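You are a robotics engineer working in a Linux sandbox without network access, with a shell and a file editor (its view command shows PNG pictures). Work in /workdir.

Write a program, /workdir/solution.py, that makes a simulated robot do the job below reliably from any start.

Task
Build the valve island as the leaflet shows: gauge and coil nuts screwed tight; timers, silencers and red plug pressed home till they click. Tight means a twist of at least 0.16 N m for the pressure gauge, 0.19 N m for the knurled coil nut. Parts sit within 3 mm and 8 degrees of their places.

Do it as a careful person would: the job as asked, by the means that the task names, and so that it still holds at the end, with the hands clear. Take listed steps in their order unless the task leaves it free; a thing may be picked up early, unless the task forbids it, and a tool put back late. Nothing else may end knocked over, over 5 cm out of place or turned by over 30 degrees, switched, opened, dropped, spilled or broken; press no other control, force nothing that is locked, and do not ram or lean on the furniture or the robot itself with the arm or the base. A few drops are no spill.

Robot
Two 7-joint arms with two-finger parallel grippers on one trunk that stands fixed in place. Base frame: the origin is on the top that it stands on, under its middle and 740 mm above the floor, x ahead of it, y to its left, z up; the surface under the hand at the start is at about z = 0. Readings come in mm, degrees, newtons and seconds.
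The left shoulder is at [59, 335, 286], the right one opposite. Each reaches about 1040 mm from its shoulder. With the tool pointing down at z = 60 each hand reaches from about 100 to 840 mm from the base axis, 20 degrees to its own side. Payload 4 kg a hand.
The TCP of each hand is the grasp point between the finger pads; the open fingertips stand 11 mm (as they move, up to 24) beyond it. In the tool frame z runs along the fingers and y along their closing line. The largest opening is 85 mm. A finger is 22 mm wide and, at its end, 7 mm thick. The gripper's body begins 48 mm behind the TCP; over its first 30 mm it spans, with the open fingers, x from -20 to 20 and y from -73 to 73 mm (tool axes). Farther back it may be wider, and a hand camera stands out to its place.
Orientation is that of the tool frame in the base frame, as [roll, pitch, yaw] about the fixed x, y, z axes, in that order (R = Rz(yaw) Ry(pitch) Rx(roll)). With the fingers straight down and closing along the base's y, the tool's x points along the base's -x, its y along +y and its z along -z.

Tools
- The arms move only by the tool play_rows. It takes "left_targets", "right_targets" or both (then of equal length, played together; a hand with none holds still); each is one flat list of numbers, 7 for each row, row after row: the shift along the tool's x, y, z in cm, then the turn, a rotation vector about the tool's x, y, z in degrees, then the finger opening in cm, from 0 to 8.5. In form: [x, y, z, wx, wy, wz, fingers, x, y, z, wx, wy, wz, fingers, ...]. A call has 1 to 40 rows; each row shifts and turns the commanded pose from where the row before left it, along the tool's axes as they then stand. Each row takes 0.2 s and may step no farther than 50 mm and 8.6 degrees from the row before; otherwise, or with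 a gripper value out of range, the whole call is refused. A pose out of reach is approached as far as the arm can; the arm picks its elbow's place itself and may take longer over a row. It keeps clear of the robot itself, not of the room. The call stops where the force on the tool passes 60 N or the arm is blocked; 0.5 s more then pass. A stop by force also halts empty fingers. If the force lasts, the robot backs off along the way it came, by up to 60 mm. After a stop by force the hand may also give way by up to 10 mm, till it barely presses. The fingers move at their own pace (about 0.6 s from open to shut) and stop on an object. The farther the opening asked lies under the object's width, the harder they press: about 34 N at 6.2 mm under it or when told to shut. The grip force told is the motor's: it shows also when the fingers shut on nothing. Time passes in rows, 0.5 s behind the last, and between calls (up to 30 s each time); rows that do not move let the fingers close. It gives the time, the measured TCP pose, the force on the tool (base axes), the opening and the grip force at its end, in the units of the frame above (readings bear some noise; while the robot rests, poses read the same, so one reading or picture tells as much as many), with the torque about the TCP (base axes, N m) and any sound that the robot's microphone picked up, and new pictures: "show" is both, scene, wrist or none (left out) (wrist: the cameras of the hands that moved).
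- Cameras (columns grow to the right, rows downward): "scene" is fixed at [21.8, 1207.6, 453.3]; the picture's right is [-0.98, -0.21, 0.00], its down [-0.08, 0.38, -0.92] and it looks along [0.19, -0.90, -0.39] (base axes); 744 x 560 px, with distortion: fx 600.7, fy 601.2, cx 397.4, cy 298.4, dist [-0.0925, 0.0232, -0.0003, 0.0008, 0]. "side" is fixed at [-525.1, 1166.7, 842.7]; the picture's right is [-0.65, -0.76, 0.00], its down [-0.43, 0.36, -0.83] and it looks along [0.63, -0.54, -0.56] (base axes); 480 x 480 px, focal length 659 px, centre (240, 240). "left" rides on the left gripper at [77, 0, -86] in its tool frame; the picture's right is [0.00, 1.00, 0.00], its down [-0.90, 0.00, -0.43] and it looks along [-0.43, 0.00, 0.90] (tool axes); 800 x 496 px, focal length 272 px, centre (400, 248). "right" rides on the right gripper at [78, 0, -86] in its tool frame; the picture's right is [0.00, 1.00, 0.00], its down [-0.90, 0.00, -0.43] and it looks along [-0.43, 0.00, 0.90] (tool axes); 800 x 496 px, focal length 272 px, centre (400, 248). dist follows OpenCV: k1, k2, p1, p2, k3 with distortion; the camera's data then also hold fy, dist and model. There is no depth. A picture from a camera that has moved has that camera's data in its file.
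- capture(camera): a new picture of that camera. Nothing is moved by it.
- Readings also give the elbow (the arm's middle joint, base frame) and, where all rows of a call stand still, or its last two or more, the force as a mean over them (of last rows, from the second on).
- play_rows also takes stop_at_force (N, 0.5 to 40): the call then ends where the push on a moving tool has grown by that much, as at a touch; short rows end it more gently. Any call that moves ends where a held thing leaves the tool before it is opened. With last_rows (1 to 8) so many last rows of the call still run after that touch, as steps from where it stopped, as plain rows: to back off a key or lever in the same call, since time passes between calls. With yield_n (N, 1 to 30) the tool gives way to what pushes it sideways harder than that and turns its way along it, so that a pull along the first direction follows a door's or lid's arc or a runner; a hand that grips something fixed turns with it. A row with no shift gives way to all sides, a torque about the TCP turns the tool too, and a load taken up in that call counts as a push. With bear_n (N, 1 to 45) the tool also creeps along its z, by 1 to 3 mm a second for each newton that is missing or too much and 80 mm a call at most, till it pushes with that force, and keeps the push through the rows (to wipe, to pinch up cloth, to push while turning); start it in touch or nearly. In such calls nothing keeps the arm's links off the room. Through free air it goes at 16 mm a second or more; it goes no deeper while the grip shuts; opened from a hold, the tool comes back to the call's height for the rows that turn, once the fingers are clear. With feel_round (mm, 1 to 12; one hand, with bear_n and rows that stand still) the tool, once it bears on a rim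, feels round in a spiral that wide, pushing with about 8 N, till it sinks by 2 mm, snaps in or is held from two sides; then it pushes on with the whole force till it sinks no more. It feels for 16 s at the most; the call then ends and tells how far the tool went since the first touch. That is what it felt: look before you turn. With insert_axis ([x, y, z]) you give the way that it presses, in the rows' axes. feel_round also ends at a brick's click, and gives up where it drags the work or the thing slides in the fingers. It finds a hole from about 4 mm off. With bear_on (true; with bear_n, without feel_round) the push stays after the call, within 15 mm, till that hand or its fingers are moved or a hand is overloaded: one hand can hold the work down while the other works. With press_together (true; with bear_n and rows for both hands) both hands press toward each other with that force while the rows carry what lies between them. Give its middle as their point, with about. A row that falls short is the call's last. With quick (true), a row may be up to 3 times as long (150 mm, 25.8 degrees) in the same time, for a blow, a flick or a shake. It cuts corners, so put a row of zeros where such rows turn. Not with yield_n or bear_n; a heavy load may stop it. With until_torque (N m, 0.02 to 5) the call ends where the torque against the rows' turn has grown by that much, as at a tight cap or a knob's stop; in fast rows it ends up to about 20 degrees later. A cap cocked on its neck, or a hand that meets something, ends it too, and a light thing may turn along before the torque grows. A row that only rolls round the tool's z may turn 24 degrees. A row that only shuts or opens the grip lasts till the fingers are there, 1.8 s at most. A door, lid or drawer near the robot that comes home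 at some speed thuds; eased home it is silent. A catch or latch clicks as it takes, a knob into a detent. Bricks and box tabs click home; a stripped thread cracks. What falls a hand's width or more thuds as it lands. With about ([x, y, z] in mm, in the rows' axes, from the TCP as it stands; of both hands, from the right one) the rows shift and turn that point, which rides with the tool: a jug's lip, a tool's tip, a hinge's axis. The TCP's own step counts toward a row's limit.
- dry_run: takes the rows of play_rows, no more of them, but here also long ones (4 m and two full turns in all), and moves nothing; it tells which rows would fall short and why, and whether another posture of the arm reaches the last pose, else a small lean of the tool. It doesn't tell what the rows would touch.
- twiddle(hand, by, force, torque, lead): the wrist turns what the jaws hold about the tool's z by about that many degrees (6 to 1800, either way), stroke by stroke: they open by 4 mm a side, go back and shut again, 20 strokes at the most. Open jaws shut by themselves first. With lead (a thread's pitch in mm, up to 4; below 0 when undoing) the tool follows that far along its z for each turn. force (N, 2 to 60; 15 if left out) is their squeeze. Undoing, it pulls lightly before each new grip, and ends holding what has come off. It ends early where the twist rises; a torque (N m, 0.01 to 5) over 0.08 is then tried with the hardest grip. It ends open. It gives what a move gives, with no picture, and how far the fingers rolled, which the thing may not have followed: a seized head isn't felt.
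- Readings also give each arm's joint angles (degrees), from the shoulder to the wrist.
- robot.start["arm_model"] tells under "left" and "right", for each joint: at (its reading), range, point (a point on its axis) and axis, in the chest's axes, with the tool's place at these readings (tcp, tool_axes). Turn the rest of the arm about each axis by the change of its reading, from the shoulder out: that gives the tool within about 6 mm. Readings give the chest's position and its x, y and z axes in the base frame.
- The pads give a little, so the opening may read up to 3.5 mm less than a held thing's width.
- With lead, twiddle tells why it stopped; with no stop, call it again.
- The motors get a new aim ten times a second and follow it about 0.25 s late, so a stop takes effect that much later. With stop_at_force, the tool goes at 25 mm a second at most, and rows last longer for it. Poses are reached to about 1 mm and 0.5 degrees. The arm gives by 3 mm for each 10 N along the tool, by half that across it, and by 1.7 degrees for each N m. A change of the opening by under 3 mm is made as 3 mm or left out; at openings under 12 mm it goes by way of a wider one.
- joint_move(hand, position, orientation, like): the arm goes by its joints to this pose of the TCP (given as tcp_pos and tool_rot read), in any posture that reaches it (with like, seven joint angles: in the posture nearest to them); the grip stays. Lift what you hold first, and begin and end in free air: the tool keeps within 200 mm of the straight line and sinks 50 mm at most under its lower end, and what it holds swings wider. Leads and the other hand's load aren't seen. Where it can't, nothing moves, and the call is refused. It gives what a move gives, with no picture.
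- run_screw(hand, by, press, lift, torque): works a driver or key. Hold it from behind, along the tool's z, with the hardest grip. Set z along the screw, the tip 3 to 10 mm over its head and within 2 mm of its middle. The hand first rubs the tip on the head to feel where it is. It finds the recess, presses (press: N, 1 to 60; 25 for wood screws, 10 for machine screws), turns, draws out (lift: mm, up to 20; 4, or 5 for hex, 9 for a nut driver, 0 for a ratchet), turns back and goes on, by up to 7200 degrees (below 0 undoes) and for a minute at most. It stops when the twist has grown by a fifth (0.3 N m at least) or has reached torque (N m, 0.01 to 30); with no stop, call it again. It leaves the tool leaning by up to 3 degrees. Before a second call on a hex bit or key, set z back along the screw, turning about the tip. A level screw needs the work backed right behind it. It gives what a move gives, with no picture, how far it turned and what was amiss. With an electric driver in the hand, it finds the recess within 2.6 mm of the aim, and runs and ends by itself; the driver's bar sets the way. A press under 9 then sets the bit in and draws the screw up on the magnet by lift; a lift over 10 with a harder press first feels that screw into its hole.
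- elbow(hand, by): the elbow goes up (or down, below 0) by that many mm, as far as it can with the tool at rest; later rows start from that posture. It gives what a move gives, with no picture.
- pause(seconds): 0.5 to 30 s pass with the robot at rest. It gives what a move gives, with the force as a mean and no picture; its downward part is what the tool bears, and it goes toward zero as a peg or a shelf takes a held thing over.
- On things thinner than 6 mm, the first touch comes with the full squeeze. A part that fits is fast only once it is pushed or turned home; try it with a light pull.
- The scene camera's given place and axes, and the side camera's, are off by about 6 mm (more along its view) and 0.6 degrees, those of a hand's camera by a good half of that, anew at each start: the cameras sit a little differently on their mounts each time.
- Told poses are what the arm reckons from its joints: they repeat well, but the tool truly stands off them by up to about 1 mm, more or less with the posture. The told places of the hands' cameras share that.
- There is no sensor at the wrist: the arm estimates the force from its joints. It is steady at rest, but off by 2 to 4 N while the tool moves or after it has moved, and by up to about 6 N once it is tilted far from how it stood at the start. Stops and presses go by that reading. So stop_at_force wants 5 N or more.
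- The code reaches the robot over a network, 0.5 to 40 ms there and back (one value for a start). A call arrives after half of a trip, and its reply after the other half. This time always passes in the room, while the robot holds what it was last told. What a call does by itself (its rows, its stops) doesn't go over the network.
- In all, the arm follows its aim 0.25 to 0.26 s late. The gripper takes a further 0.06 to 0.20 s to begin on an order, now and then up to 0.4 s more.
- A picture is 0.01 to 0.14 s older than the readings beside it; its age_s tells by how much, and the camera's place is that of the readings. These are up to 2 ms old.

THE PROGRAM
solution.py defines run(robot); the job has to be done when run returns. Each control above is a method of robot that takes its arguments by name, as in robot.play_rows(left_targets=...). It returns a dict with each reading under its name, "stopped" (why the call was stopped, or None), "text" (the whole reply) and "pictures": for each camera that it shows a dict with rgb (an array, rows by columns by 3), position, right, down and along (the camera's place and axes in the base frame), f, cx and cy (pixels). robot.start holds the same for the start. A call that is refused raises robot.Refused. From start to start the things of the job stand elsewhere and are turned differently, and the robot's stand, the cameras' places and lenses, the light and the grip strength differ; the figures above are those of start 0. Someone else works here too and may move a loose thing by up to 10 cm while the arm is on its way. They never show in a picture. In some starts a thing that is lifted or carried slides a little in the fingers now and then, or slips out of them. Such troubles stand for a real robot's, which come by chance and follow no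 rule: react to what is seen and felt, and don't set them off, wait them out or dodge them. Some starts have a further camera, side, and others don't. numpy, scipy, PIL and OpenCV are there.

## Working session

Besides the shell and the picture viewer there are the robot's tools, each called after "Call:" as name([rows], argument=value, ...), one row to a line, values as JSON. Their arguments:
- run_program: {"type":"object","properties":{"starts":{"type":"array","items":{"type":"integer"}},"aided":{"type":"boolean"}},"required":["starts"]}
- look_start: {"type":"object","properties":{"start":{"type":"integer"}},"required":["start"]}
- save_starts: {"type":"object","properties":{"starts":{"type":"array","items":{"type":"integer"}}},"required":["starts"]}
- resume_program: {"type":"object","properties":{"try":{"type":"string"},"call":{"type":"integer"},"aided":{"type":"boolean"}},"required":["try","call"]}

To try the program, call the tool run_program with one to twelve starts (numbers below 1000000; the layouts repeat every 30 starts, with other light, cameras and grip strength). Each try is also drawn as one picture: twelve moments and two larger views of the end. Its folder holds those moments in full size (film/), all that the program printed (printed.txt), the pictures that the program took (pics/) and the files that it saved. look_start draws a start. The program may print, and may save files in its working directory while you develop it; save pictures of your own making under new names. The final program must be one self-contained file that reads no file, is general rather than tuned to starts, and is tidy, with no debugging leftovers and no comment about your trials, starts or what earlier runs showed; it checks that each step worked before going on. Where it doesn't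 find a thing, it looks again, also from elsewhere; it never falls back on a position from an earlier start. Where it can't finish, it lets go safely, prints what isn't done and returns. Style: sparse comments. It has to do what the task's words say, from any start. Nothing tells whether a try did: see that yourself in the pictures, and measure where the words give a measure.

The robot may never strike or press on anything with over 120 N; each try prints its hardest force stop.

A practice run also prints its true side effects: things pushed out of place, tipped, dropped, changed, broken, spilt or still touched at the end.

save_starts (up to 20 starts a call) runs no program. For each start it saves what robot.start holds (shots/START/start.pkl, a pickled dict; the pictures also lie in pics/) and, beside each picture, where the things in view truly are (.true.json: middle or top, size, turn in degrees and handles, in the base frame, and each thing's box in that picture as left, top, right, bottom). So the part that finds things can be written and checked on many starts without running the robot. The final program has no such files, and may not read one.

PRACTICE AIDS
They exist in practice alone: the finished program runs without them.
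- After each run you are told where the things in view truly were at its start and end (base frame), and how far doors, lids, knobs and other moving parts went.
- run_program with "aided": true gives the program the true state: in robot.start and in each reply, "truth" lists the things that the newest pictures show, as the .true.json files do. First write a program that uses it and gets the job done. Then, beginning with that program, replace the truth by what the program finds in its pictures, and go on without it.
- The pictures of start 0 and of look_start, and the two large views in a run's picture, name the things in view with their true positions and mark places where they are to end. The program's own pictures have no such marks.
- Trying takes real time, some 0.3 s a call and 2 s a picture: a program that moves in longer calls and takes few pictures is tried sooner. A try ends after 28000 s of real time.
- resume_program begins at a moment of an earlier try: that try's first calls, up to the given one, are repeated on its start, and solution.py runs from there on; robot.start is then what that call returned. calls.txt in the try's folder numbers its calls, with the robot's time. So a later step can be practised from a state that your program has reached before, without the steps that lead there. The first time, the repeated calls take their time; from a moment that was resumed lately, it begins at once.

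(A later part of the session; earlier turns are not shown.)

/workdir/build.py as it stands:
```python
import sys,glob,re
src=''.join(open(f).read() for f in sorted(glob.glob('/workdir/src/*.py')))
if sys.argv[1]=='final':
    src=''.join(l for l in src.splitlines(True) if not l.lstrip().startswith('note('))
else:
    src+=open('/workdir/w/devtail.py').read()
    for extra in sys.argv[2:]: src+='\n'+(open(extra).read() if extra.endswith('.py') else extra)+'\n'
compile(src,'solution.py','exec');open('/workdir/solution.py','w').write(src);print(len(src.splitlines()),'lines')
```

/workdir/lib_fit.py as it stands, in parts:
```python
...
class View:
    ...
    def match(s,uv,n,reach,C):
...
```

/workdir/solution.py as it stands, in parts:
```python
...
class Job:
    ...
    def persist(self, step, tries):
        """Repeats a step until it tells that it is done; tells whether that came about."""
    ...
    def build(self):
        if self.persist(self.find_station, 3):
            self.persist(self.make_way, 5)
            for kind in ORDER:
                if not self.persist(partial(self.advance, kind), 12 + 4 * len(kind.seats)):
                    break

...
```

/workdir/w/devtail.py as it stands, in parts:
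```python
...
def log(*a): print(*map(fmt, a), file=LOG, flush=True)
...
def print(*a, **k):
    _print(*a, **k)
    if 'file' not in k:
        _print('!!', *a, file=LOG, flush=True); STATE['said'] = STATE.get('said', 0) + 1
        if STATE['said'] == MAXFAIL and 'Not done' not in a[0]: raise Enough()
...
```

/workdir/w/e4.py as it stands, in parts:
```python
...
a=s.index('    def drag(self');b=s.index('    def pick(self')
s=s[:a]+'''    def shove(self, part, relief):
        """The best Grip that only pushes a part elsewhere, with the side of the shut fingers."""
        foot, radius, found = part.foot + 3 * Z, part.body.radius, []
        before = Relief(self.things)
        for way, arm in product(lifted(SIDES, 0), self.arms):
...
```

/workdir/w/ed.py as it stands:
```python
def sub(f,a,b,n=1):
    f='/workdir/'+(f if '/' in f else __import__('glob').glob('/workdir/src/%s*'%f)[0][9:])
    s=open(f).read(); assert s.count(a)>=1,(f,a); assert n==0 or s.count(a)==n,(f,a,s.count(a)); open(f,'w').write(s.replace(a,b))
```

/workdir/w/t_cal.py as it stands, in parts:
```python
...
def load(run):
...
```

View /workdir/w/nut68.png

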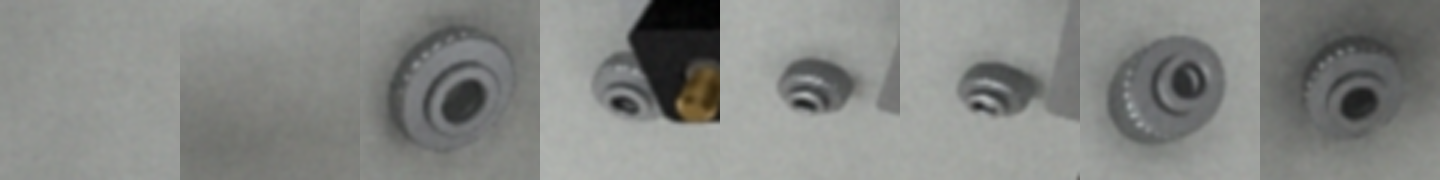

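Call:
run_program(starts=[71,72,73,74,75,76,78,79,80,81,82,83], aided=true)

```text
start 71: the program ran to its end; ended at 951 s after 420 calls; force stops 0; side effects: none; picture: runs/038_start71/film.png
truly, at the start (base frame, mm): black solenoid coil middle [437.0, 696.0, 18.0], turned 13.0 degrees; black solenoid coil middle [172.0, 375.0, 18.0], turned -52.0 degrees; black solenoid coil middle [336.0, 373.0, 18.0], turned -105.0 degrees; bronze silencer middle [143.0, 685.0, 8.0], turned 87.0 degrees; bronze silencer middle [426.0, 807.0, 8.0], turned 31.0 degrees; red blanking plug middle [175.0, 627.0, 7.0], turned 36.0 degrees; pressure gauge middle [317.0, 796.0, 19.0], turned -165.0 degrees; knurled coil nut middle [463.0, 422.0, 7.0], turned 56.0 degrees; yellow cycle timer middle [142.0, 550.0, 15.0], turned 73.0 degrees; knurled coil nut middle [248.0, 325.0, 7.0], turned 96.0 degrees; yellow cycle timer middle [372.0, 486.0, 15.0], turned 51.0 degrees; knurled coil nut middle [361.0, 554.0, 7.0], turned 135.0 degrees; yellow cycle timer middle [278.0, 275.0, 15.0], turned 41.0 degrees; large red gauge cup middle [392.0, 116.0, 38.0], turned -90.0 degrees; grey console deck middle [393.0, -40.0, 5.0], turned -90.0 degrees; blue riser middle [270.0, 160.0, 32.0], turned -90.0 degrees
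truly, at the end (base frame, mm): black solenoid coil middle [286.0, 509.0, 50.0], turned -90.0 degrees; black solenoid coil middle [286.0, 565.0, 50.0], turned -91.0 degrees; black solenoid coil middle [287.0, 621.0, 50.0], turned -90.0 degrees; bronze silencer middle [217.0, 638.0, 46.0], turned 134.0 degrees; bronze silencer middle [217.0, 492.0, 46.0], turned -73.0 degrees; red blanking plug middle [217.0, 595.0, 37.0], turned 146.0 degrees; pressure gauge middle [217.0, 545.0, 45.0], turned -166.0 degrees; knurled coil nut middle [302.0, 509.0, 75.0], turned -16.0 degrees; yellow cycle timer middle [271.0, 621.0, 67.0], turned 90.0 degrees; knurled coil nut middle [302.0, 621.0, 75.0], turned -129.0 degrees; yellow cycle timer middle [270.0, 509.0, 67.0], turned 90.0 degrees; knurled coil nut middle [302.0, 565.0, 75.0], turned 135.0 degrees; yellow cycle timer middle [270.0, 565.0, 67.0], turned 90.0 degrees; leaflet middle [453.0, -725.0, 133.0], turned -90.0 degrees; clamp sleeve middle [314.0, -285.0, 30.0], turned -90.0 degrees
Trying again: the silencer doesn't find its way in.

start 72: the program ran to its end; ended at 1134 s after 513 calls; force stops 0; side effects: none; picture: runs/038_start72/film.png
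truly, at the start (base frame, mm): black solenoid coil middle [33.0, 604.0, 18.0], turned -74.0 degrees; black solenoid coil middle [350.0, 488.0, 18.0], turned -75.0 degrees; black solenoid coil middle [48.0, 488.0, 18.0], turned -149.0 degrees; bronze silencer middle [184.0, 395.0, 8.0], turned 140.0 degrees; bronze silencer middle [420.0, 470.0, 8.0], turned 79.0 degrees; red blanking plug middle [129.0, 669.0, 7.0], turned -108.0 degrees; pressure gauge middle [371.0, 602.0, 19.0], turned 89.0 degrees; knurled coil nut middle [348.0, 367.0, 7.0], turned 144.0 degrees; yellow cycle timer middle [227.0, 331.0, 15.0], turned -99.0 degrees; knurled coil nut middle [149.0, 328.0, 7.0], turned -101.0 degrees; yellow cycle timer middle [410.0, 362.0, 15.0], turned -74.0 degrees; knurled coil nut middle [5.0, 240.0, 7.0], turned 106.0 degrees; yellow cycle timer middle [399.0, 554.0, 15.0], turned 31.0 degrees; leaflet middle [564.0, 515.0, 133.0], turned -90.0 degrees; large red gauge cup middle [342.0, 66.0, 38.0], turned -90.0 degrees; leaflet middle [564.0, -90.0, 133.0], turned -90.0 degrees
truly, at the end (base frame, mm): black solenoid coil middle [237.0, 459.0, 50.0], turned -90.0 degrees; black solenoid coil middle [236.0, 571.0, 50.0], turned -89.0 degrees; black solenoid coil middle [236.0, 515.0, 50.0], turned -89.0 degrees; bronze silencer middle [167.0, 442.0, 46.0], turned -137.0 degrees; bronze silencer middle [167.0, 588.0, 46.0], turned -172.0 degrees; red blanking plug middle [167.0, 545.0, 37.0], turned -166.0 degrees; pressure gauge middle [167.0, 495.0, 45.0], turned 146.0 degrees; knurled coil nut middle [252.0, 571.0, 75.0], turned -127.0 degrees; yellow cycle timer middle [221.0, 459.0, 67.0], turned -89.0 degrees; knurled coil nut middle [252.0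, 459.0, 75.0], turned -44.0 degrees; yellow cycle timer middle [220.0, 515.0, 67.0], turned -90.0 degrees; knurled coil nut middle [252.0, 515.0, 75.0], turned 45.0 degrees; yellow cycle timer middle [220.0, 571.0, 67.0], turned 91.0 degrees; clamp sleeve middle [264.0, -335.0, 30.0], turned -90.0 degrees; leaflet middle [403.0, -775.0, 133.0], turned -90.0 degrees; blue clamp finger middle [342.0, -329.0, 5.0], turned -90.0 degrees
Trying again: the right hand didn't get to its place.
Trying again: the red plug doesn't find its way in.

start 73: the program ran to its end; ended at 1372 s after 529 calls; force stops 0; side effects: none; picture: runs/038_start73/film.png
truly, at the start (base frame, mm): black solenoid coil middle [393.0, 192.0, 18.0], turned 11.0 degrees; black solenoid coil middle [241.0, -12.0, 18.0], turned -147.0 degrees; black solenoid coil middle [408.0, 390.0, 18.0], turned 28.0 degrees; bronze silencer middle [169.0, 340.0, 8.0], turned -41.0 degrees; bronze silencer middle [138.0, 302.0, 8.0], turned 86.0 degrees; red blanking plug middle [174.0, 94.0, 7.0], turned 175.0 degrees; pressure gauge middle [119.0, 119.0, 19.0], turned -48.0 degrees; knurled coil nut middle [84.0, 200.0, 7.0], turned 93.0 degrees; yellow cycle timer middle [288.0, 112.0, 15.0], turned 63.0 degrees; knurled coil nut middle [398.0, 111.0, 7.0], turned -55.0 degrees; yellow cycle timer middle [395.0, 5.0, 15.0], turned 67.0 degrees; knurled coil nut middle [287.0, 252.0, 7.0], turned 156.0 degrees; yellow cycle timer middle [57.0, 90.0, 15.0], turned -80.0 degrees; brass thumb nut middle [342.0, -100.0, 7.0], turned 180.0 degrees; brass anvil middle [281.0, -115.0, 8.0], turned -90.0 degrees; datum ball middle [342.0, -162.0, 22.0], turned 180.0 degrees
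truly, at the end (base frame, mm): black solenoid coil middle [237.0, 271.0, 50.0], turned -90.0 degrees; black solenoid coil middle [236.0, 159.0, 50.0], turned -91.0 degrees; black solenoid coil middle [236.0, 215.0, 50.0], turned -90.0 degrees; bronze silencer middle [167.0, 288.0, 46.0], turned 54.0 degrees; bronze silencer middle [167.0, 142.0, 46.0], turned -66.0 degrees; red blanking plug middle [167.0, 245.0, 37.0], turned -116.0 degrees; pressure gauge middle [167.0, 195.0, 45.0], turned -3.0 degrees; knurled coil nut middle [252.0, 159.0, 75.0], turned 67.0 degrees; yellow cycle timer middle [220.0, 159.0, 67.0], turned 90.0 degrees; knurled coil nut middle [252.0, 215.0, 75.0], turned -54.0 degrees; yellow cycle timer middle [220.0, 215.0, 67.0], turned 90.0 degrees; knurled coil nut middle [252.0, 271.0, 75.0], turned 93.0 degrees; yellow cycle timer middle [221.0, 271.0, 67.0], turned -91.0 degrees; small green gauge cup middle [342.0, -546.0, 38.0], turned -90.0 degrees; clamp sleeve middle [264.0, -580.0, 30.0], turned -90.0 degrees; leaflet middle [564.0, -390.0, 133.0], turned -90.0 degrees
Trying again: the silencer isn't between the fingers.
Trying again: the silencer isn't where it was seen.
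Trying again: the silencer isn't between the fingers.
Trying again: the coil nut slipped out of the fingers.
Trying again: the timer isn't where it was seen.
Trying again: the silencer can't be reached: the fingers met something.
Trying again: the right hand didn't get to its place.

start 74: the program ran to its end; ended at 927 s after 396 calls; force stops 0; side effects: none; picture: runs/038_start74/film.png
truly, at the start (base frame, mm): black solenoid coil middle [140.0, 694.0, 18.0], turned -138.0 degrees; black solenoid coil middle [413.0, 518.0, 18.0], turned 65.0 degrees; black solenoid coil middle [282.0, 356.0, 18.0], turned 2.0 degrees; bronze silencer middle [225.0, 798.0, 8.0], turned 175.0 degrees; bronze silencer middle [164.0, 551.0, 8.0], turned 159.0 degrees; red blanking plug middle [338.0, 624.0, 7.0], turned -146.0 degrees; pressure gauge middle [409.0, 692.0, 20.0], turned 180.0 degrees; knurled coil nut middle [358.0, 449.0, 7.0], turned -57.0 degrees; yellow cycle timer middle [194.0, 383.0, 15.0], turned 112.0 degrees; knurled coil nut middle [216.0, 287.0, 7.0], turned -119.0 degrees; yellow cycle timer middle [116.0, 462.0, 15.0], turned -155.0 degrees; knurled coil nut middle [267.0, 265.0, 7.0], turned 29.0 degrees; yellow cycle timer middle [477.0, 585.0, 15.0], turned 145.0 degrees; large red gauge cup middle [392.0, 116.0, 38.0], turned -90.0 degrees; grey console deck middle [393.0, -40.0, 5.0], turned -90.0 degrees; leaflet middle [614.0, -40.0, 133.0], turned -90.0 degrees
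truly, at the end (base frame, mm): black solenoid coil middle [287.0, 621.0, 50.0], turned -91.0 degrees; black solenoid coil middle [287.0, 509.0, 50.0], turned -90.0 degrees; black solenoid coil middle [286.0, 565.0, 50.0], turned -91.0 degrees; bronze silencer middle [217.0, 492.0, 46.0], turned -61.0 degrees; bronze silencer middle [217.0, 638.0, 46.0], turned 132.0 degrees; red blanking plug middle [217.0, 595.0, 37.0], turned 167.0 degrees; pressure gauge middle [217.0, 545.0, 45.0], turned -115.0 degrees; knurled coil nut middle [302.0, 621.0, 75.0], turned 36.0 degrees; yellow cycle timer middle [271.0, 621.0, 67.0], turned -89.0 degrees; knurled coil nut middle [302.0, 565.0, 75.0], turned -101.0 degrees; yellow cycle timer middle [271.0, 509.0, 67.0], turned 90.0 degrees; knurled coil nut middle [302.0, 509.0, 75.0], turned 90.0 degrees; yellow cycle timer middle [270.0, 565.0, 67.0], turned 90.0 degrees; leaflet middle [453.0, -725.0, 133.0], turned -90.0 degrees; clamp sleeve middle [314.0, -285.0, 30.0], turned -90.0 degrees
Trying again: the coil isn't between the fingers.

start 75: the program ran to its end; ended at 942 s after 431 calls; force stops 0; side effects: none; picture: runs/038_start75/film.png
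truly, at the start (base frame, mm): black solenoid coil middle [378.0, 560.0, 18.0], turned 5.0 degrees; black solenoid coil middle [336.0, 381.0, 18.0], turned 95.0 degrees; black solenoid coil middle [415.0, 685.0, 18.0], turned -2.0 degrees; bronze silencer middle [251.0, 658.0, 8.0], turned 168.0 degrees; bronze silencer middle [315.0, 585.0, 8.0], turned -128.0 degrees; red blanking plug middle [329.0, 742.0, 7.0], turned 145.0 degrees; pressure gauge middle [108.0, 740.0, 19.0], turned -116.0 degrees; knurled coil nut middle [131.0, 549.0, 7.0], turned 168.0 degrees; yellow cycle timer middle [266.0, 369.0, 15.0], turned -82.0 degrees; knurled coil nut middle [400.0, 327.0, 7.0], turned 148.0 degrees; yellow cycle timer middle [290.0, 453.0, 15.0], turned -105.0 degrees; knurled coil nut middle [169.0, 284.0, 7.0], turned 97.0 degrees; yellow cycle timer middle [311.0, 293.0, 15.0], turned -141.0 degrees; large red gauge cup middle [342.0, 66.0, 38.0], turned -90.0 degrees; leaflet middle [564.0, 515.0, 133.0], turned -90.0 degrees; datum ball middle [342.0, 138.0, 22.0], turned 180.0 degrees
truly, at the end (base frame, mm): black solenoid coil middle [237.0, 571.0, 50.0], turned -90.0 degrees; black solenoid coil middle [236.0, 515.0, 50.0], turned -91.0 degrees; black solenoid coil middle [236.0, 459.0, 50.0], turned -90.0 degrees; bronze silencer middle [167.0, 442.0, 46.0], turned -37.0 degrees; bronze silencer middle [167.0, 588.0, 46.0], turned 143.0 degrees; red blanking plug middle [167.0, 545.0, 37.0], turned -71.0 degrees; pressure gauge middle [167.0, 495.0, 45.0], turned 19.0 degrees; knurled coil nut middle [252.0, 459.0, 75.0], turned 54.0 degrees; yellow cycle timer middle [220.0, 459.0, 67.0], turned -90.0 degrees; knurled coil nut middle [252.0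, 515.0, 75.0], turned 152.0 degrees; yellow cycle timer middle [220.0, 515.0, 67.0], turned -90.0 degrees; knurled coil nut middle [252.0, 571.0, 75.0], turned -120.0 degrees; yellow cycle timer middle [221.0, 571.0, 67.0], turned 90.0 degrees; clamp sleeve middle [264.0, -335.0, 30.0], turned -90.0 degrees; leaflet middle [403.0, -775.0, 133.0], turned -90.0 degrees; blue clamp finger middle [342.0, -329.0, 5.0], turned -90.0 degrees

start 76: the program ran to its end; ended at 930 s after 414 calls; force stops 0; side effects: none; picture: runs/038_start76/film.png
truly, at the start (base frame, mm): black solenoid coil middle [388.0, 591.0, 18.0], turned -77.0 degrees; black solenoid coil middle [381.0, 336.0, 18.0], turned 57.0 degrees; black solenoid coil middle [354.0, 471.0, 18.0], turned -93.0 degrees; bronze silencer middle [176.0, 690.0, 8.0], turned 4.0 degrees; bronze silencer middle [344.0, 640.0, 8.0], turned 55.0 degrees; red blanking plug middle [266.0, 408.0, 7.0], turned -175.0 degrees; pressure gauge middle [97.0, 545.0, 19.0], turned 177.0 degrees; knurled coil nut middle [149.0, 568.0, 7.0], turned -68.0 degrees; yellow cycle timer middle [424.0, 536.0, 15.0], turned -150.0 degrees; knurled coil nut middle [164.0, 477.0, 7.0], turned -135.0 degrees; yellow cycle timer middle [144.0, 381.0, 15.0], turned 75.0 degrees; knurled coil nut middle [221.0, 312.0, 7.0], turned 116.0 degrees; yellow cycle timer middle [283.0, 366.0, 15.0], turned 66.0 degrees; large red gauge cup middle [392.0, 116.0, 38.0], turned -90.0 degrees; blue riser middle [270.0, 160.0, 32.0], turned -90.0 degrees; datum ball middle [392.0, 188.0, 22.0], turned 180.0 degrees
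truly, at the end (base frame, mm): black solenoid coil middle [286.0, 509.0, 50.0], turned -90.0 degrees; black solenoid coil middle [286.0, 565.0, 50.0], turned -90.0 degrees; black solenoid coil middle [287.0, 621.0, 50.0], turned -90.0 degrees; bronze silencer middle [217.0, 492.0, 46.0], turned -44.0 degrees; bronze silencer middle [217.0, 638.0, 46.0], turned 143.0 degrees; red blanking plug middle [217.0, 595.0, 37.0], turned 153.0 degrees; pressure gauge middle [217.0, 545.0, 45.0], turned -153.0 degrees; knurled coil nut middle [302.0, 565.0, 75.0], turned -85.0 degrees; yellow cycle timer middle [270.0, 621.0, 67.0], turned -90.0 degrees; knurled coil nut middle [302.0, 509.0, 75.0], turned -115.0 degrees; yellow cycle timer middle [270.0, 509.0, 67.0], turned 90.0 degrees; knurled coil nut middle [302.0, 621.0, 75.0], turned -163.0 degrees; yellow cycle timer middle [270.0, 565.0, 67.0], turned -90.0 degrees; leaflet middle [453.0, -725.0, 133.0], turned -90.0 degrees; clamp sleeve middle [314.0, -285.0, 30.0], turned -90.0 degrees
Trying again: the coil isn't where it was seen.
Trying again: the coil isn't where it was seen.

start 78: the program ran to its end; ended at 949 s after 437 calls; force stops 0; side effects: none; picture: runs/038_start78/film.png
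truly, at the start (base frame, mm): black solenoid coil middle [431.0, 597.0, 18.0], turned 88.0 degrees; black solenoid coil middle [384.0, 538.0, 18.0], turned 102.0 degrees; black solenoid coil middle [401.0, 457.0, 18.0], turned 105.0 degrees; bronze silencer middle [477.0, 671.0, 8.0], turned -149.0 degrees; bronze silencer middle [345.0, 704.0, 8.0], turned -150.0 degrees; red blanking plug middle [141.0, 727.0, 7.0], turned 123.0 degrees; pressure gauge middle [121.0, 626.0, 19.0], turned -23.0 degrees; knurled coil nut middle [166.0, 567.0, 7.0], turned -5.0 degrees; yellow cycle timer middle [215.0, 407.0, 15.0], turned 109.0 degrees; knurled coil nut middle [274.0, 394.0, 7.0], turned 159.0 degrees; yellow cycle timer middle [276.0, 324.0, 15.0], turned -50.0 degrees; knurled coil nut middle [181.0, 473.0, 7.0], turned -81.0 degrees; yellow cycle timer middle [114.0, 250.0, 15.0], turned -9.0 degrees; large red gauge cup middle [392.0, 116.0, 38.0], turned -90.0 degrees; brass anvil middle [331.0, 165.0, 8.0], turned -90.0 degrees; datum ball middle [392.0, 188.0, 22.0], turned 180.0 degrees
truly, at the end (base frame, mm): black solenoid coil middle [286.0, 509.0, 50.0], turned -90.0 degrees; black solenoid coil middle [286.0, 620.0, 50.0], turned -90.0 degrees; black solenoid coil middle [286.0, 564.0, 50.0], turned -90.0 degrees; bronze silencer middle [217.0, 638.0, 46.0], turned 143.0 degrees; bronze silencer middle [217.0, 492.0, 46.0], turned -31.0 degrees; red blanking plug middle [217.0, 595.0, 37.0], turned 176.0 degrees; pressure gauge middle [217.0, 545.0, 45.0], turned 6.0 degrees; knurled coil nut middle [302.0, 565.0, 75.0], turned -149.0 degrees; yellow cycle timer middle [270.0, 509.0, 67.0], turned 90.0 degrees; knurled coil nut middle [302.0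, 509.0, 75.0], turned 133.0 degrees; yellow cycle timer middle [270.0, 564.0, 67.0], turned 90.0 degrees; knurled coil nut middle [302.0, 621.0, 75.0], turned -78.0 degrees; yellow cycle timer middle [270.0, 621.0, 67.0], turned -90.0 degrees; leaflet middle [453.0, -725.0, 133.0], turned -90.0 degrees; clamp sleeve middle [314.0, -285.0, 30.0], turned -90.0 degrees

start 79: the program ran to its end; ended at 1192 s after 470 calls; force stops 0; side effects: none; picture: runs/038_start79/film.png
truly, at the start (base frame, mm): black solenoid coil middle [368.0, 82.0, 18.0], turned -119.0 degrees; black solenoid coil middle [465.0, 379.0, 18.0], turned -111.0 degrees; black solenoid coil middle [414.0, -36.0, 18.0], turned -147.0 degrees; bronze silencer middle [424.0, 254.0, 8.0], turned 149.0 degrees; bronze silencer middle [411.0, 305.0, 8.0], turned 156.0 degrees; red blanking plug middle [337.0, 289.0, 7.0], turned -62.0 degrees; pressure gauge middle [382.0, 174.0, 19.0], turned -162.0 degrees; knurled coil nut middle [194.0, -104.0, 7.0], turned 40.0 degrees; yellow cycle timer middle [170.0, -4.0, 15.0], turned 8.0 degrees; knurled coil nut middle [452.0, 84.0, 7.0], turned -169.0 degrees; yellow cycle timer middle [88.0, 241.0, 15.0], turned -12.0 degrees; knurled coil nut middle [484.0, 135.0, 7.0], turned 113.0 degrees; yellow cycle timer middle [142.0, 158.0, 15.0], turned -100.0 degrees; leaflet middle [614.0, 165.0, 133.0], turned -90.0 degrees; brass thumb nut middle [392.0, -150.0, 7.0], turned 180.0 degrees; brass anvil middle [331.0, -165.0, 8.0], turned -90.0 degrees
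truly, at the end (base frame, mm): black solenoid coil middle [286.0, 221.0, 50.0], turned -90.0 degrees; black solenoid coil middle [287.0, 165.0, 50.0], turned -90.0 degrees; black solenoid coil middle [286.0, 109.0, 50.0], turned -89.0 degrees; bronze silencer middle [217.0, 92.0, 46.0], turned -63.0 degrees; bronze silencer middle [217.0, 238.0, 46.0], turned -174.0 degrees; red blanking plug middle [217.0, 195.0, 37.0], turned 178.0 degrees; pressure gauge middle [217.0, 145.0, 45.0], turned -177.0 degrees; knurled coil nut middle [302.0, 165.0, 75.0], turned 61.0 degrees; yellow cycle timer middle [270.0, 221.0, 67.0], turned 90.0 degrees; knurled coil nut middle [302.0, 109.0, 75.0], turned -48.0 degrees; yellow cycle timer middle [270.0, 109.0, 67.0], turned -90.0 degrees; knurled coil nut middle [302.0, 221.0, 75.0], turned 95.0 degrees; yellow cycle timer middle [271.0, 165.0, 67.0], turned -90.0 degrees; small green gauge cup middle [392.0, -596.0, 38.0], turned -90.0 degrees; clamp sleeve middle [314.0, -630.0, 30.0], turned -90.0 degrees; grey console deck middle [393.0, -440.0, 5.0], turned -90.0 degrees
Trying again: the coil nut isn't where it was seen.
Trying again: the coil nut isn't between the fingers.
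Trying again: the coil nut isn't where it was seen.

start 80: the program ran to its end; ended at 943 s after 404 calls; force stops 0; side effects: none; picture: runs/038_start80/film.png
truly, at the start (base frame, mm): black solenoid coil middle [425.0, 659.0, 18.0], turned -127.0 degrees; black solenoid coil middle [367.0, 420.0, 18.0], turned -41.0 degrees; black solenoid coil middle [400.0, 527.0, 18.0], turned -75.0 degrees; bronze silencer middle [138.0, 650.0, 8.0], turned 134.0 degrees; bronze silencer middle [130.0, 442.0, 8.0], turned -90.0 degrees; red blanking plug middle [402.0, 593.0, 7.0], turned -35.0 degrees; pressure gauge middle [289.0, 796.0, 19.0], turned -43.0 degrees; knurled coil nut middle [126.0, 519.0, 7.0], turned 30.0 degrees; yellow cycle timer middle [301.0, 333.0, 15.0], turned 69.0 degrees; knurled coil nut middle [59.0, 563.0, 7.0], turned 166.0 degrees; yellow cycle timer middle [241.0, 388.0, 15.0], turned -47.0 degrees; knurled coil nut middle [449.0, 419.0, 7.0], turned -55.0 degrees; yellow cycle timer middle [90.0, 251.0, 15.0], turned 6.0 degrees; large red gauge cup middle [392.0, 116.0, 38.0], turned -90.0 degrees; blue riser middle [270.0, 160.0, 32.0], turned -90.0 degrees; grey console deck middle [393.0, -40.0, 5.0], turned -90.0 degrees
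truly, at the end (base frame, mm): black solenoid coil middle [286.0, 509.0, 50.0], turned -91.0 degrees; black solenoid coil middle [287.0, 565.0, 50.0], turned -91.0 degrees; black solenoid coil middle [286.0, 621.0, 50.0], turned -90.0 degrees; bronze silencer middle [217.0, 638.0, 46.0], turned 135.0 degrees; bronze silencer middle [217.0, 492.0, 46.0], turned -53.0 degrees; red blanking plug middle [217.0, 595.0, 37.0], turned 143.0 degrees; pressure gauge middle [217.0, 545.0, 45.0], turned 122.0 degrees; knurled coil nut middle [302.0, 509.0, 75.0], turned 110.0 degrees; yellow cycle timer middle [270.0, 621.0, 67.0], turned -90.0 degrees; knurled coil nut middle [302.0, 565.0, 75.0], turned -161.0 degrees; yellow cycle timer middle [270.0, 509.0, 67.0], turned -90.0 degrees; knurled coil nut middle [302.0, 621.0, 75.0], turned -83.0 degrees; yellow cycle timer middle [271.0, 565.0, 67.0], turned 90.0 degrees; leaflet middle [453.0, -725.0, 133.0], turned -90.0 degrees; clamp sleeve middle [314.0, -285.0, 30.0], turned -90.0 degrees
Trying again: the coil isn't where it was seen.

start 81: the program ran to its end; ended at 926 s after 395 calls; force stops 0; side effects: none; picture: runs/038_start81/film.png
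truly, at the start (base frame, mm): black solenoid coil middle [424.0, 648.0, 18.0], turned 151.0 degrees; black solenoid coil middle [52.0, 677.0, 18.0], turned 2.0 degrees; black solenoid coil middle [357.0, 536.0, 18.0], turned 141.0 degrees; bronze silencer middle [243.0, 812.0, 8.0], turned -21.0 degrees; bronze silencer middle [326.0, 405.0, 8.0], turned -3.0 degrees; red blanking plug middle [273.0, 678.0, 11.0], turned 13.0 degrees; pressure gauge middle [447.0, 563.0, 19.0], turned -110.0 degrees; knurled coil nut middle [200.0, 418.0, 7.0], turned -64.0 degrees; yellow cycle timer middle [97.0, 523.0, 15.0], turned 167.0 degrees; knurled coil nut middle [221.0, 302.0, 7.0], turned -91.0 degrees; yellow cycle timer middle [434.0, 449.0, 15.0], turned 46.0 degrees; knurled coil nut middle [282.0, 417.0, 7.0], turned -179.0 degrees; yellow cycle timer middle [427.0, 312.0, 15.0], turned 83.0 degrees; large red gauge cup middle [392.0, 116.0, 38.0], turned -90.0 degrees; grey console deck middle [393.0, -40.0, 5.0], turned -90.0 degrees; leaflet middle [614.0, -40.0, 133.0], turned -90.0 degrees
truly, at the end (base frame, mm): black solenoid coil middle [287.0, 621.0, 50.0], turned -90.0 degrees; black solenoid coil middle [287.0, 509.0, 50.0], turned -91.0 degrees; black solenoid coil middle [287.0, 565.0, 50.0], turned -90.0 degrees; bronze silencer middle [217.0, 492.0, 46.0], turned -62.0 degrees; bronze silencer middle [217.0, 638.0, 46.0], turned 133.0 degrees; red blanking plug middle [217.0, 595.0, 37.0], turned 175.0 degrees; pressure gauge middle [217.0, 545.0, 45.0], turned -141.0 degrees; knurled coil nut middle [302.0, 509.0, 75.0], turned 23.0 degrees; yellow cycle timer middle [271.0, 621.0, 67.0], turned -90.0 degrees; knurled coil nut middle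 [302.0, 565.0, 75.0], turned 27.0 degrees; yellow cycle timer middle [271.0, 565.0, 67.0], turned 89.0 degrees; knurled coil nut middle [302.0, 621.0, 75.0], turned -151.0 degrees; yellow cycle timer middle [271.0, 509.0, 67.0], turned 90.0 degrees; leaflet middle [453.0, -725.0, 133.0], turned -90.0 degrees; clamp sleeve middle [314.0, -285.0, 30.0], turned -90.0 degrees

start 82: the program ran to its end; ended at 945 s after 413 calls; force stops 0; side effects: none; picture: runs/038_start82/film.png
truly, at the start (base frame, mm): black solenoid coil middle [436.0, 326.0, 18.0], turned -59.0 degrees; black solenoid coil middle [359.0, 171.0, 18.0], turned -23.0 degrees; black solenoid coil middle [443.0, 200.0, 18.0], turned 96.0 degrees; bronze silencer middle [378.0, 442.0, 8.0], turned -152.0 degrees; bronze silencer middle [443.0, 107.0, 8.0], turned 83.0 degrees; red blanking plug middle [270.0, 436.0, 7.0], turned 147.0 degrees; pressure gauge middle [149.0, 139.0, 19.0], turned 14.0 degrees; knurled coil nut middle [319.0, 49.0, 7.0], turned -24.0 degrees; yellow cycle timer middle [446.0, 17.0, 15.0], turned -162.0 degrees; knurled coil nut middle [310.0, -3.0, 7.0], turned 89.0 degrees; yellow cycle timer middle [126.0, -60.0, 15.0], turned 116.0 degrees; knurled coil nut middle [394.0, -25.0, 7.0], turned -171.0 degrees; yellow cycle timer middle [241.0, 12.0, 15.0], turned 3.0 degrees; brass thumb nut middle [392.0, -100.0, 7.0], turned 180.0 degrees; brass anvil middle [331.0, -115.0, 8.0], turned -90.0 degrees; blue riser middle [270.0, -132.0, 32.0], turned -90.0 degrees
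truly, at the end (base frame, mm): black solenoid coil middle [286.0, 159.0, 50.0], turned -90.0 degrees; black solenoid coil middle [286.0, 215.0, 50.0], turned -90.0 degrees; black solenoid coil middle [287.0, 271.0, 50.0], turned -90.0 degrees; bronze silencer middle [217.0, 288.0, 46.0], turned -135.0 degrees; bronze silencer middle [217.0, 142.0, 46.0], turned -108.0 degrees; red blanking plug middle [217.0, 245.0, 37.0], turned 161.0 degrees; pressure gauge middle [217.0, 195.0, 45.0], turned 29.0 degrees; knurled coil nut middle [302.0, 271.0, 75.0], turned -25.0 degrees; yellow cycle timer middle [271.0, 271.0, 67.0], turned -90.0 degrees; knurled coil nut middle [302.0, 215.0, 75.0], turned 76.0 degrees; yellow cycle timer middle [270.0, 215.0, 67.0], turned -91.0 degrees; knurled coil nut middle [302.0, 159.0, 75.0], turned -110.0 degrees; yellow cycle timer middle [270.0, 159.0, 67.0], turned 90.0 degrees; small green gauge cup middle [392.0, -546.0, 38.0], turned -90.0 degrees; clamp sleeve middle [314.0, -580.0, 30.0], turned -90.0 degrees; clamp sleeve middle [314.0, -635.0, 30.0], turned -90.0 degrees

start 83: the program ran to its end; ended at 1073 s after 458 calls; force stops 0; side effects: none; picture: runs/038_start83/film.png
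truly, at the start (base frame, mm): black solenoid coil middle [450.0, 339.0, 18.0], turned -116.0 degrees; black solenoid coil middle [397.0, 169.0, 18.0], turned -118.0 degrees; black solenoid coil middle [474.0, 199.0, 18.0], turned -4.0 degrees; bronze silencer middle [236.0, 304.0, 8.0], turned -26.0 degrees; bronze silencer middle [390.0, 308.0, 8.0], turned -107.0 degrees; red blanking plug middle [331.0, 110.0, 7.0], turned -175.0 degrees; pressure gauge middle [285.0, 40.0, 19.0], turned 28.0 degrees; knurled coil nut middle [442.0, 60.0, 7.0], turned 8.0 degrees; yellow cycle timer middle [105.0, -10.0, 15.0], turned 80.0 degrees; knurled coil nut middle [453.0, -32.0, 7.0], turned 26.0 degrees; yellow cycle timer middle [217.0, -9.0, 15.0], turned 60.0 degrees; knurled coil nut middle [157.0, 35.0, 7.0], turned -14.0 degrees; yellow cycle timer middle [390.0, 28.0, 15.0], turned 55.0 degrees; brass thumb nut middle [392.0, -150.0, 7.0], turned 180.0 degrees; brass anvil middle [331.0, -165.0, 8.0], turned -90.0 degrees; blue riser middle [270.0, -182.0, 32.0], turned -90.0 degrees
truly, at the end (base frame, mm): black solenoid coil middle [286.0, 109.0, 50.0], turned -90.0 degrees; black solenoid coil middle [286.0, 221.0, 50.0], turned -90.0 degrees; black solenoid coil middle [286.0, 165.0, 50.0], turned -89.0 degrees; bronze silencer middle [217.0, 92.0, 46.0], turned 155.0 degrees; bronze silencer middle [217.0, 238.0, 46.0], turned 167.0 degrees; red blanking plug middle [217.0, 195.0, 37.0], turned 170.0 degrees; pressure gauge middle [217.0, 145.0, 45.0], turned 30.0 degrees; knurled coil nut middle [302.0, 165.0, 75.0], turned 27.0 degrees; yellow cycle timer middle [270.0, 165.0, 67.0], turned -90.0 degrees; knurled coil nut middle [302.0, 109.0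, 75.0], turned 88.0 degrees; yellow cycle timer middle [271.0, 221.0, 67.0], turned 90.0 degrees; knurled coil nut middle [302.0, 221.0, 75.0], turned -58.0 degrees; yellow cycle timer middle [270.0, 109.0, 67.0], turned 90.0 degrees; small green gauge cup middle [392.0, -596.0, 38.0], turned -90.0 degrees; clamp sleeve middle [314.0, -630.0, 30.0], turned -90.0 degrees; grey console deck middle [393.0, -440.0, 5.0], turned -90.0 degrees
```

```bash
cd /workdir; python build.py final; cat > w/t_false.py <<'E'
import re,pickle,sys,glob,numpy as np
for d in sorted(sum((glob.glob('runs/%s*'%a) for a in sys.argv[1:]),[])):
    last=None;seen=[]
    for l in open(d+'/log.txt'):
        if l.startswith('view'):
            last=int(l.split()[1]); seen=(seen+[pickle.load(open(d+'/view%03d.pkl'%last,'rb'))['truth'] or []])[-11:]
        m=re.match(r'found (.*?) (\[.*?\]) .* ([\d.]+)$',l.strip()) if l.startswith('found') else None
        if m:
            p=np.array(eval(m[2])); e=min([np.linalg.norm(p-o['centre']) for t in seen for o in t if m[1].split()[-1] in o['name']] or [999])
            if e>12: print(d[5:],'view',last,m[1],p.round(),'score',m[3],'off',round(e))
E
python w/t_false.py 038 037; grep -v "judged\|places\|^     found\|^   \. \|^view\|rests" runs/038_start73/log.txt | sed -n '/hemmed/,$p' | head -32 | cut -c1-170
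```

```text
1651 lines
038_start76 view 20 coil [-97. 560.  18.] score 0.47 off 247
038_start79 view 38 coil nut [494. 120.   8.] score 0.24 off 19
hemmed pressure gauge [118.71,119.44,18.26] 1.81 1.81
hemmed coil nut [287.24,251.71,7.04] 5.92 5.92
hemmed timer [287.36,112.02,15.31] 0.98 0.98
hemmed silencer [169.81,339.06,7.79] 19.44 20.19
hemmed red plug [173.96,94.2,6.51] 5.85 5.85
hemmed silencer [138.15,300.81,7.81] 82.28 1004.59
pick right silencer [138.15,300.81,7.81] cost 147.23 <[139.9, 300.7, 31.7] z[-0.37, 0.07, -0.93] x[0.91, -0.17, -0.37]> [72.0,62.0,59.0,25.0,64.0,71.0] None 49 5
confirm silencer [-0.08,0.94,0.01] 0.37 0.35
trouble 
!! Trying again: the silencer isn't between the fingers.
== checkpoint 51 fitted 0 cpu 108
found silencer [137.01,295.45,7.8] <[132.2, 271.6, 7.8] z[0.2, 0.98, -0.0] x[0.0, 0.0, 1.0]> 0.42
hemmed pressure gauge [118.71,119.44,18.26] 1.81 1.81
hemmed coil nut [287.24,251.71,7.04] 5.92 5.92
hemmed timer [287.36,112.02,15.31] 0.98 0.98
hemmed silencer [169.81,339.06,7.79] 16.09 16.81
hemmed red plug [173.96,94.2,6.51] 5.85 5.85
hemmed silencer [137.01,295.45,7.8] 33.85 1004.52
pick right silencer [137.01,295.45,7.8] cost 99.19 <[138.7, 295.1, 31.7] z[-0.37, 0.07, -0.93] x[0.91, -0.18, -0.37]> [72.0,61.0,62.0,25.0,62.0,71.0] None 49 5
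confirm silencer [-0.01,0.55,0.02] 0.07 0.17
trouble 
!! Trying again: the silencer isn't where it was seen.
== checkpoint 60 fitted 0 cpu 147
found silencer [136.99,295.62,7.79] <[132.3, 271.7, 7.8] z[0.19, 0.98, -0.0] x[0.0, 0.0, 1.0]> 0.42
hemmed pressure gauge [118.71,119.44,18.26] 1.81 1.81
hemmed coil nut [287.24,251.71,7.04] 5.92 5.92
hemmed timer [287.36,112.02,15.31] 0.98 0.98
hemmed silencer [169.81,339.06,7.79] 16.09 16.81
hemmed red plug [173.96,94.2,6.51] 5.85 5.85
hemmed silencer [136.99,295.62,7.79] 33.70 1004.46
pick right silencer [136.99,295.62,7.79] cost 98.81 <[138.7, 295.3, 31.7] z[-0.37, 0.07, -0.93] x[0.91, -0.18, -0.37]> [72.0,61.0,62.0,25.0,62.0,71.0] None 49 5
confirm silencer [-0.19,0.14,0.02] 0.45 0.23
```

```bash
cd /workdir && grep -v "judged\|places\|^     found\|^view\|rests" runs/038_start73/log.txt | sed -n '/hemmed/,$p' | grep -v "^hemmed [pctr]" | head -75 | cut -c1-150 | sed 's/ q \[.*//' | grep -v "^trouble" | sed -n '3,13p;26,62p'
```

```text
pick right silencer [138.15,300.81,7.81] cost 147.23 <[139.9, 300.7, 31.7] z[-0.37, 0.07, -0.93] x[0.91, -0.17, -0.37]> [72.0,62.0,59.0,25.0,64.0,71.0
   . 43 t172 r n18 [138.9,301.4,87.7] e [-1.0,0.7,1.0] 0.3 F [-1.9,2.1,0.4] Tz -0.07 w 54.00
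confirm silencer [-0.08,0.94,0.01] 0.37 0.35
   . 45 t172 r n1 [139.1,302.3,73.8] e [-0.7,0.6,0.1] 0.5 F [0.3,1.6,0.5] Tz 0.01 w 54.00
   . 46 t174 r n6 [139.9,301.7,46.7] e [0.1,0.0,1.0] 0.5 F [-0.5,0.9,1.4] Tz -0.14 w 54.00
   . 47 t175 r n2 [139.1,302.1,36.4] e [-0.7,0.4,-0.3] 0.5 F [-0.6,2.6,0.9] Tz 0.07 w 54.00
   . 48 t176 r n1 [140.1,301.6,32.5] e [0.3,-0.1,0.8] 0.5 F [-0.7,1.7,1.9] Tz -0.10 w 54.00
   . 49 t177 r n1 [140.3,302.2,35.0] e [0.5,0.5,3.3] 0.4 F [-2.6,0.5,4.7] Tz -0.16 w 36.00
   . 50 t179 r n1 [140.4,302.1,34.9] e [0.6,0.4,3.2] 0.3 F [-2.1,0.8,0.1] Tz -0.15 w 54.00
!! Trying again: the silencer isn't between the fingers.
   . 51 t180 r n2 [140.3,300.8,87.1] e [0.5,-0.9,0.4] 0.3 F [-1.0,1.9,-0.3] Tz 0.04 w 54.00
== checkpoint 60 fitted 0 cpu 147
   . 61 t232 r n19 [77.1,163.4,124.1] e [-0.3,0.4,0.6] 0.3 F [-0.7,2.3,-0.4] Tz -0.30 w 54.00
   . 63 t235 r n14 [333.6,210.0,147.2] e [-0.1,1.1,0.5] 0.7 F [-1.6,1.5,0.8] Tz 0.12 w 54.00
   . 65 t238 r n9 [160.7,206.8,121.9] e [-0.2,0.5,-1.7] 0.3 F [0.3,1.9,-0.5] Tz -0.14 w 54.00
found silencer [136.99,295.62,7.79] <[132.3, 271.7, 7.8] z[0.19, 0.98, -0.0] x[0.0, 0.0, 1.0]> 0.42
hemmed silencer [169.81,339.06,7.79] 16.09 16.81
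hemmed silencer [136.99,295.62,7.79] 33.70 1004.46
pick right silencer [136.99,295.62,7.79] cost 98.81 <[138.7, 295.3, 31.7] z[-0.37, 0.07, -0.93] x[0.91, -0.18, -0.37]> [72.0,61.0,62.0,25.0,62.0,71.0]
   . 67 t273 r n22 [139.3,295.3,86.2] e [0.6,0.0,-0.5] 0.4 F [0.4,2.7,-2.0] Tz -0.03 w 54.00
confirm silencer [-0.19,0.14,0.02] 0.45 0.23
   . 69 t274 r n1 [139.7,296.2,74.4] e [1.2,0.8,0.7] 0.3 F [-0.4,1.9,-0.6] Tz 0.00 w 54.00
   . 70 t275 r n6 [138.0,294.3,44.9] e [-0.5,-1.1,-0.8] 0.3 F [-0.3,2.2,0.3] Tz 0.09 w 54.00
   . 71 t276 r n2 [138.2,295.8,36.8] e [-0.3,0.4,0.1] 0.3 F [-0.4,2.5,2.3] Tz 0.04 w 54.00
   . 72 t277 r n2 [138.8,295.0,32.0] e [0.3,-0.4,0.3] 0.4 F [0.4,3.7,-0.7] Tz 0.14 w 54.00
   . 73 t279 r n1 [139.6,295.9,34.4] e [1.1,0.5,2.7] 0.3 F [-0.6,2.2,-1.1] Tz 0.04 w 36.40
   . 74 t280 r n1 [139.6,295.7,34.2] e [0.0,-0.2,-0.2] 0.0 F [-0.6,2.6,-2.0] Tz 0.06 w 54.00
!! Trying again: the silencer isn't between the fingers.
   . 75 t281 r n2 [139.5,295.7,89.4] e [-0.1,-0.2,0.0] 0.0 F [0.0,3.4,-0.3] Tz 0.02 w 54.00
== checkpoint 75 fitted 0 cpu 186
   . 76 t283 r n2 [151.8,251.5,146.9] e [-0.0,0.4,0.1] 0.3 F [-0.8,1.7,-0.3] Tz -0.13 w 54.00
   . 78 t286 r n13 [145.7,171.6,124.9] e [-0.5,-0.2,1.3] 0.1 F [-0.2,2.8,-0.6] Tz -0.31 w 54.00
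   . 80 t288 r n5 [246.8,355.8,122.0] e [0.9,0.2,-1.3] 0.4 F [-2.0,2.3,0.5] Tz -0.14 w 54.00
   . 82 t292 r n2 [250.9,297.9,123.4] e [0.0,-1.3,0.1] 0.3 F [-0.8,0.4,-0.1] Tz -0.19 w 54.00
   . 84 t294 r n8 [152.6,-17.1,142.5] e [1.1,0.3,-0.8] 0.4 F [-2.0,2.7,1.5] Tz -0.14 w 54.00
   . 86 t299 r n20 [156.2,200.4,146.5] e [-1.9,0.3,-0.2] 0.4 F [0.7,2.6,-1.5] Tz -0.30 w 54.00
found silencer [133.76,290.62,7.85] <[127.7, 267.0, 7.7] z[0.25, 0.97, 0.0] x[-0.0, -0.0, 1.0]> 0.42
hemmed silencer [169.81,339.06,7.79] 15.66 16.40
hemmed silencer [133.76,290.62,7.85] 33.96 108.13
pick right silencer [133.76,290.62,7.85] cost 99.97 <[140.6, 288.9, 26.2] z[-0.25, 0.06, -0.97] x[0.94, -0.24, -0.26]> [75.0,59.0,66.0,18.0,57.0,80.0]
   . 88 t336 r n34 [140.8,288.9,80.6] e [0.2,0.0,-0.6] 0.2 F [-1.3,2.8,-0.7] Tz -0.13 w 54.00
confirm silencer [0.23,-0.38,-0.04] 0.40 0.39
   . 90 t337 r n1 [141.2,288.7,67.2] e [0.4,0.1,-1.0] 0.3 F [0.5,2.4,1.0] Tz 0.00 w 54.00
   . 91 t339 r n6 [140.9,288.4,39.9] e [0.1,-0.2,-0.3] 0.3 F [-0.5,2.7,2.0] Tz -0.08 w 54.00
   . 92 t340 r n2 [140.8,288.4,31.1] e [-0.0,-0.2,-0.1] 0.3 F [-1.5,2.4,1.2] Tz -0.03 w 54.00
   . 93 t340 r n1 [140.4,288.7,26.7] e [-0.4,0.1,0.5] 0.3 F [-1.4,3.3,0.1] Tz -0.01 w 54.00
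   . 94 t342 r n1 [140.6,289.1,27.0] e [-0.2,0.5,0.8] 0.3 F [-1.6,4.4,-0.3] Tz 0.02 w 50.00
put False <[260.6, 49.8, 7.8] z[1.0, -0.0, 0.0] x[-0.0, 0.0, 1.0]> cost 57.04 <[285.0, 48.3, 28.1] z[-0.0, -0.0, -1.0] x[-0.0, -1.0, 0.0]> [59.0,41.0,
```

```bash
cd /workdir && python - <<'E'
exec(open('w/ed.py').read())
sub('70','self.persist(self.make_way, 5)','self.persist(self.make_way, 9)')
E
awk 'length($0)>140 && $0 !~ /^ *note\(/ {print FILENAME": "length($0)": "$0}' src/*.py
python build.py final; grep -n "#" solution.py | grep -v -- "-----" | cut -c1-170; python - <<'E'
import ast,re
s=open('/workdir/solution.py').read(); t=ast.parse(s)
names=[n.name for n in ast.walk(t) if isinstance(n,(ast.FunctionDef,ast.ClassDef))]+[x.id for n in t.body if isinstance(n,ast.Assign) for tg in n.targets for x in ast.walk(tg) if isinstance(x,ast.Name)]
print('unused top',[n for n in set(names) if len(re.findall(r'\b%s\b'%n,s))<2])
for f in ast.walk(t):
    if isinstance(f,ast.FunctionDef):
        st={x.id for x in ast.walk(f) if isinstance(x,ast.Name) and isinstance(x.ctx,ast.Store)}|{a.arg for a in f.args.args}
        ld={x.id for x in ast.walk(f) if isinstance(x,ast.Name) and isinstance(x.ctx,ast.Load)}
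        u=st-ld-{'_','self'}
        if u: print(f.name,u)
print(re.findall(r'(?i)\b(truth|pickle|debug|trial|practice|start \d+|run \d+)\b',s))
E
```

```text
src/50_arm.py: 145:                 self.last = self.robot.joint_move(hand=self.side, position=high[:3, 3].tolist(), orientation=angles.tolist(), like=like.tolist())
1651 lines
306:# What to keep off, seen from the manifold: the leaflets, the wall and the kit beyond the tape.
700:# The robot keeps its arms' columns clear of a hand as if that were wide open: balls by tool x, y, z and radius.
720:        self.layers = np.full((4, *self.SHAPE), 10, np.int16)  # In tenths of a millimetre.
1095:        if cost.min() >= NEVER:  # Held so badly that it can only be laid down as it hangs.
1114:        self.pending = None  # A part that stands on its seat but isn't fast yet.
1410:        self.baulked = not self.baulked and arm.carried[2, 3] > goal[2, 3] + 8  # A second time, it is the part itself.
1507:        # The hand turns back a little after a stop by torque, so the last turn has none: the fingers slip instead.
1621:                if troubles.count(troubles[-1]) % 3 == 0:  # Something that is believed must be wrong.
unused top ['run']
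[]
```

```bash
cd /workdir && python - <<'E'
exec(open('w/ed.py').read())
sub('50','''                self.last = self.robot.joint_move(hand=self.side, position=high[:3, 3].tolist(), orientation=angles.tolist(), like=like.tolist())''','''                self.last = self.robot.joint_move(
                    hand=self.side, position=high[:3, 3].tolist(), orientation=angles.tolist(), like=like.tolist())''')
E
python build.py final; cp solution.py w/final_039.py; cp -r src w/src_039; diff w/final_036.py solution.py
```

```text
1652 lines
647,648c647,648
< def find_parts(kind, count, views, things, cells, visible, least):
<     """The best finds for so many parts of a kind, with their scores."""
---
> def find_parts(kind, count, views, things, cells, visible, least, spare):
>     """The best finds for so many parts of a kind, with their scores; some spare places are tried too."""
650c650
<     for place in np.vstack([likely_places(patch, views, cells, visible)[:count + 3] for patch in kind.patches]):
---
>     for place in np.vstack([likely_places(patch, views, cells, visible)[:count + spare] for patch in kind.patches]):
854c854,855
<                 self.last = self.robot.joint_move(hand=self.side, position=high[:3, 3].tolist(), orientation=angles.tolist(), like=like.tolist())
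---
>                 self.last = self.robot.joint_move(
>                     hand=self.side, position=high[:3, 3].tolist(), orientation=angles.tolist(), like=like.tolist())
1158c1159
<     def detect(self, least):
---
>     def detect(self, least, spare):
1165c1166
<             for part, _ in find_parts(kind, self.missing(kind), self.views, self.hiders(), cells, masks, least):
---
>             for part, _ in find_parts(kind, self.missing(kind), self.views, self.hiders(), cells, masks, least, spare):
1289c1290
<         for attempt in range(4):
---
>         for near, least, spare in ((self.last_place, FAIR, 3), (self.last_place, FAIR, 9), (None, FAIR, 14), (None, FAINT, 9)):
1291,1292c1292,1293
<                 self.survey(3, self.last_place if attempt < 2 else None)
<                 station.detect(FAIR if attempt < 3 else FAINT)
---
>                 self.survey(3, near)
>                 station.detect(least, spare)
1627c1628
<             self.persist(self.make_way, 5)
---
>             self.persist(self.make_way, 9)
1629c1630
<                 if not self.persist(partial(self.advance, kind), 9 + 4 * len(kind.seats)):
---
>                 if not self.persist(partial(self.advance, kind), 12 + 4 * len(kind.seats)):
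```

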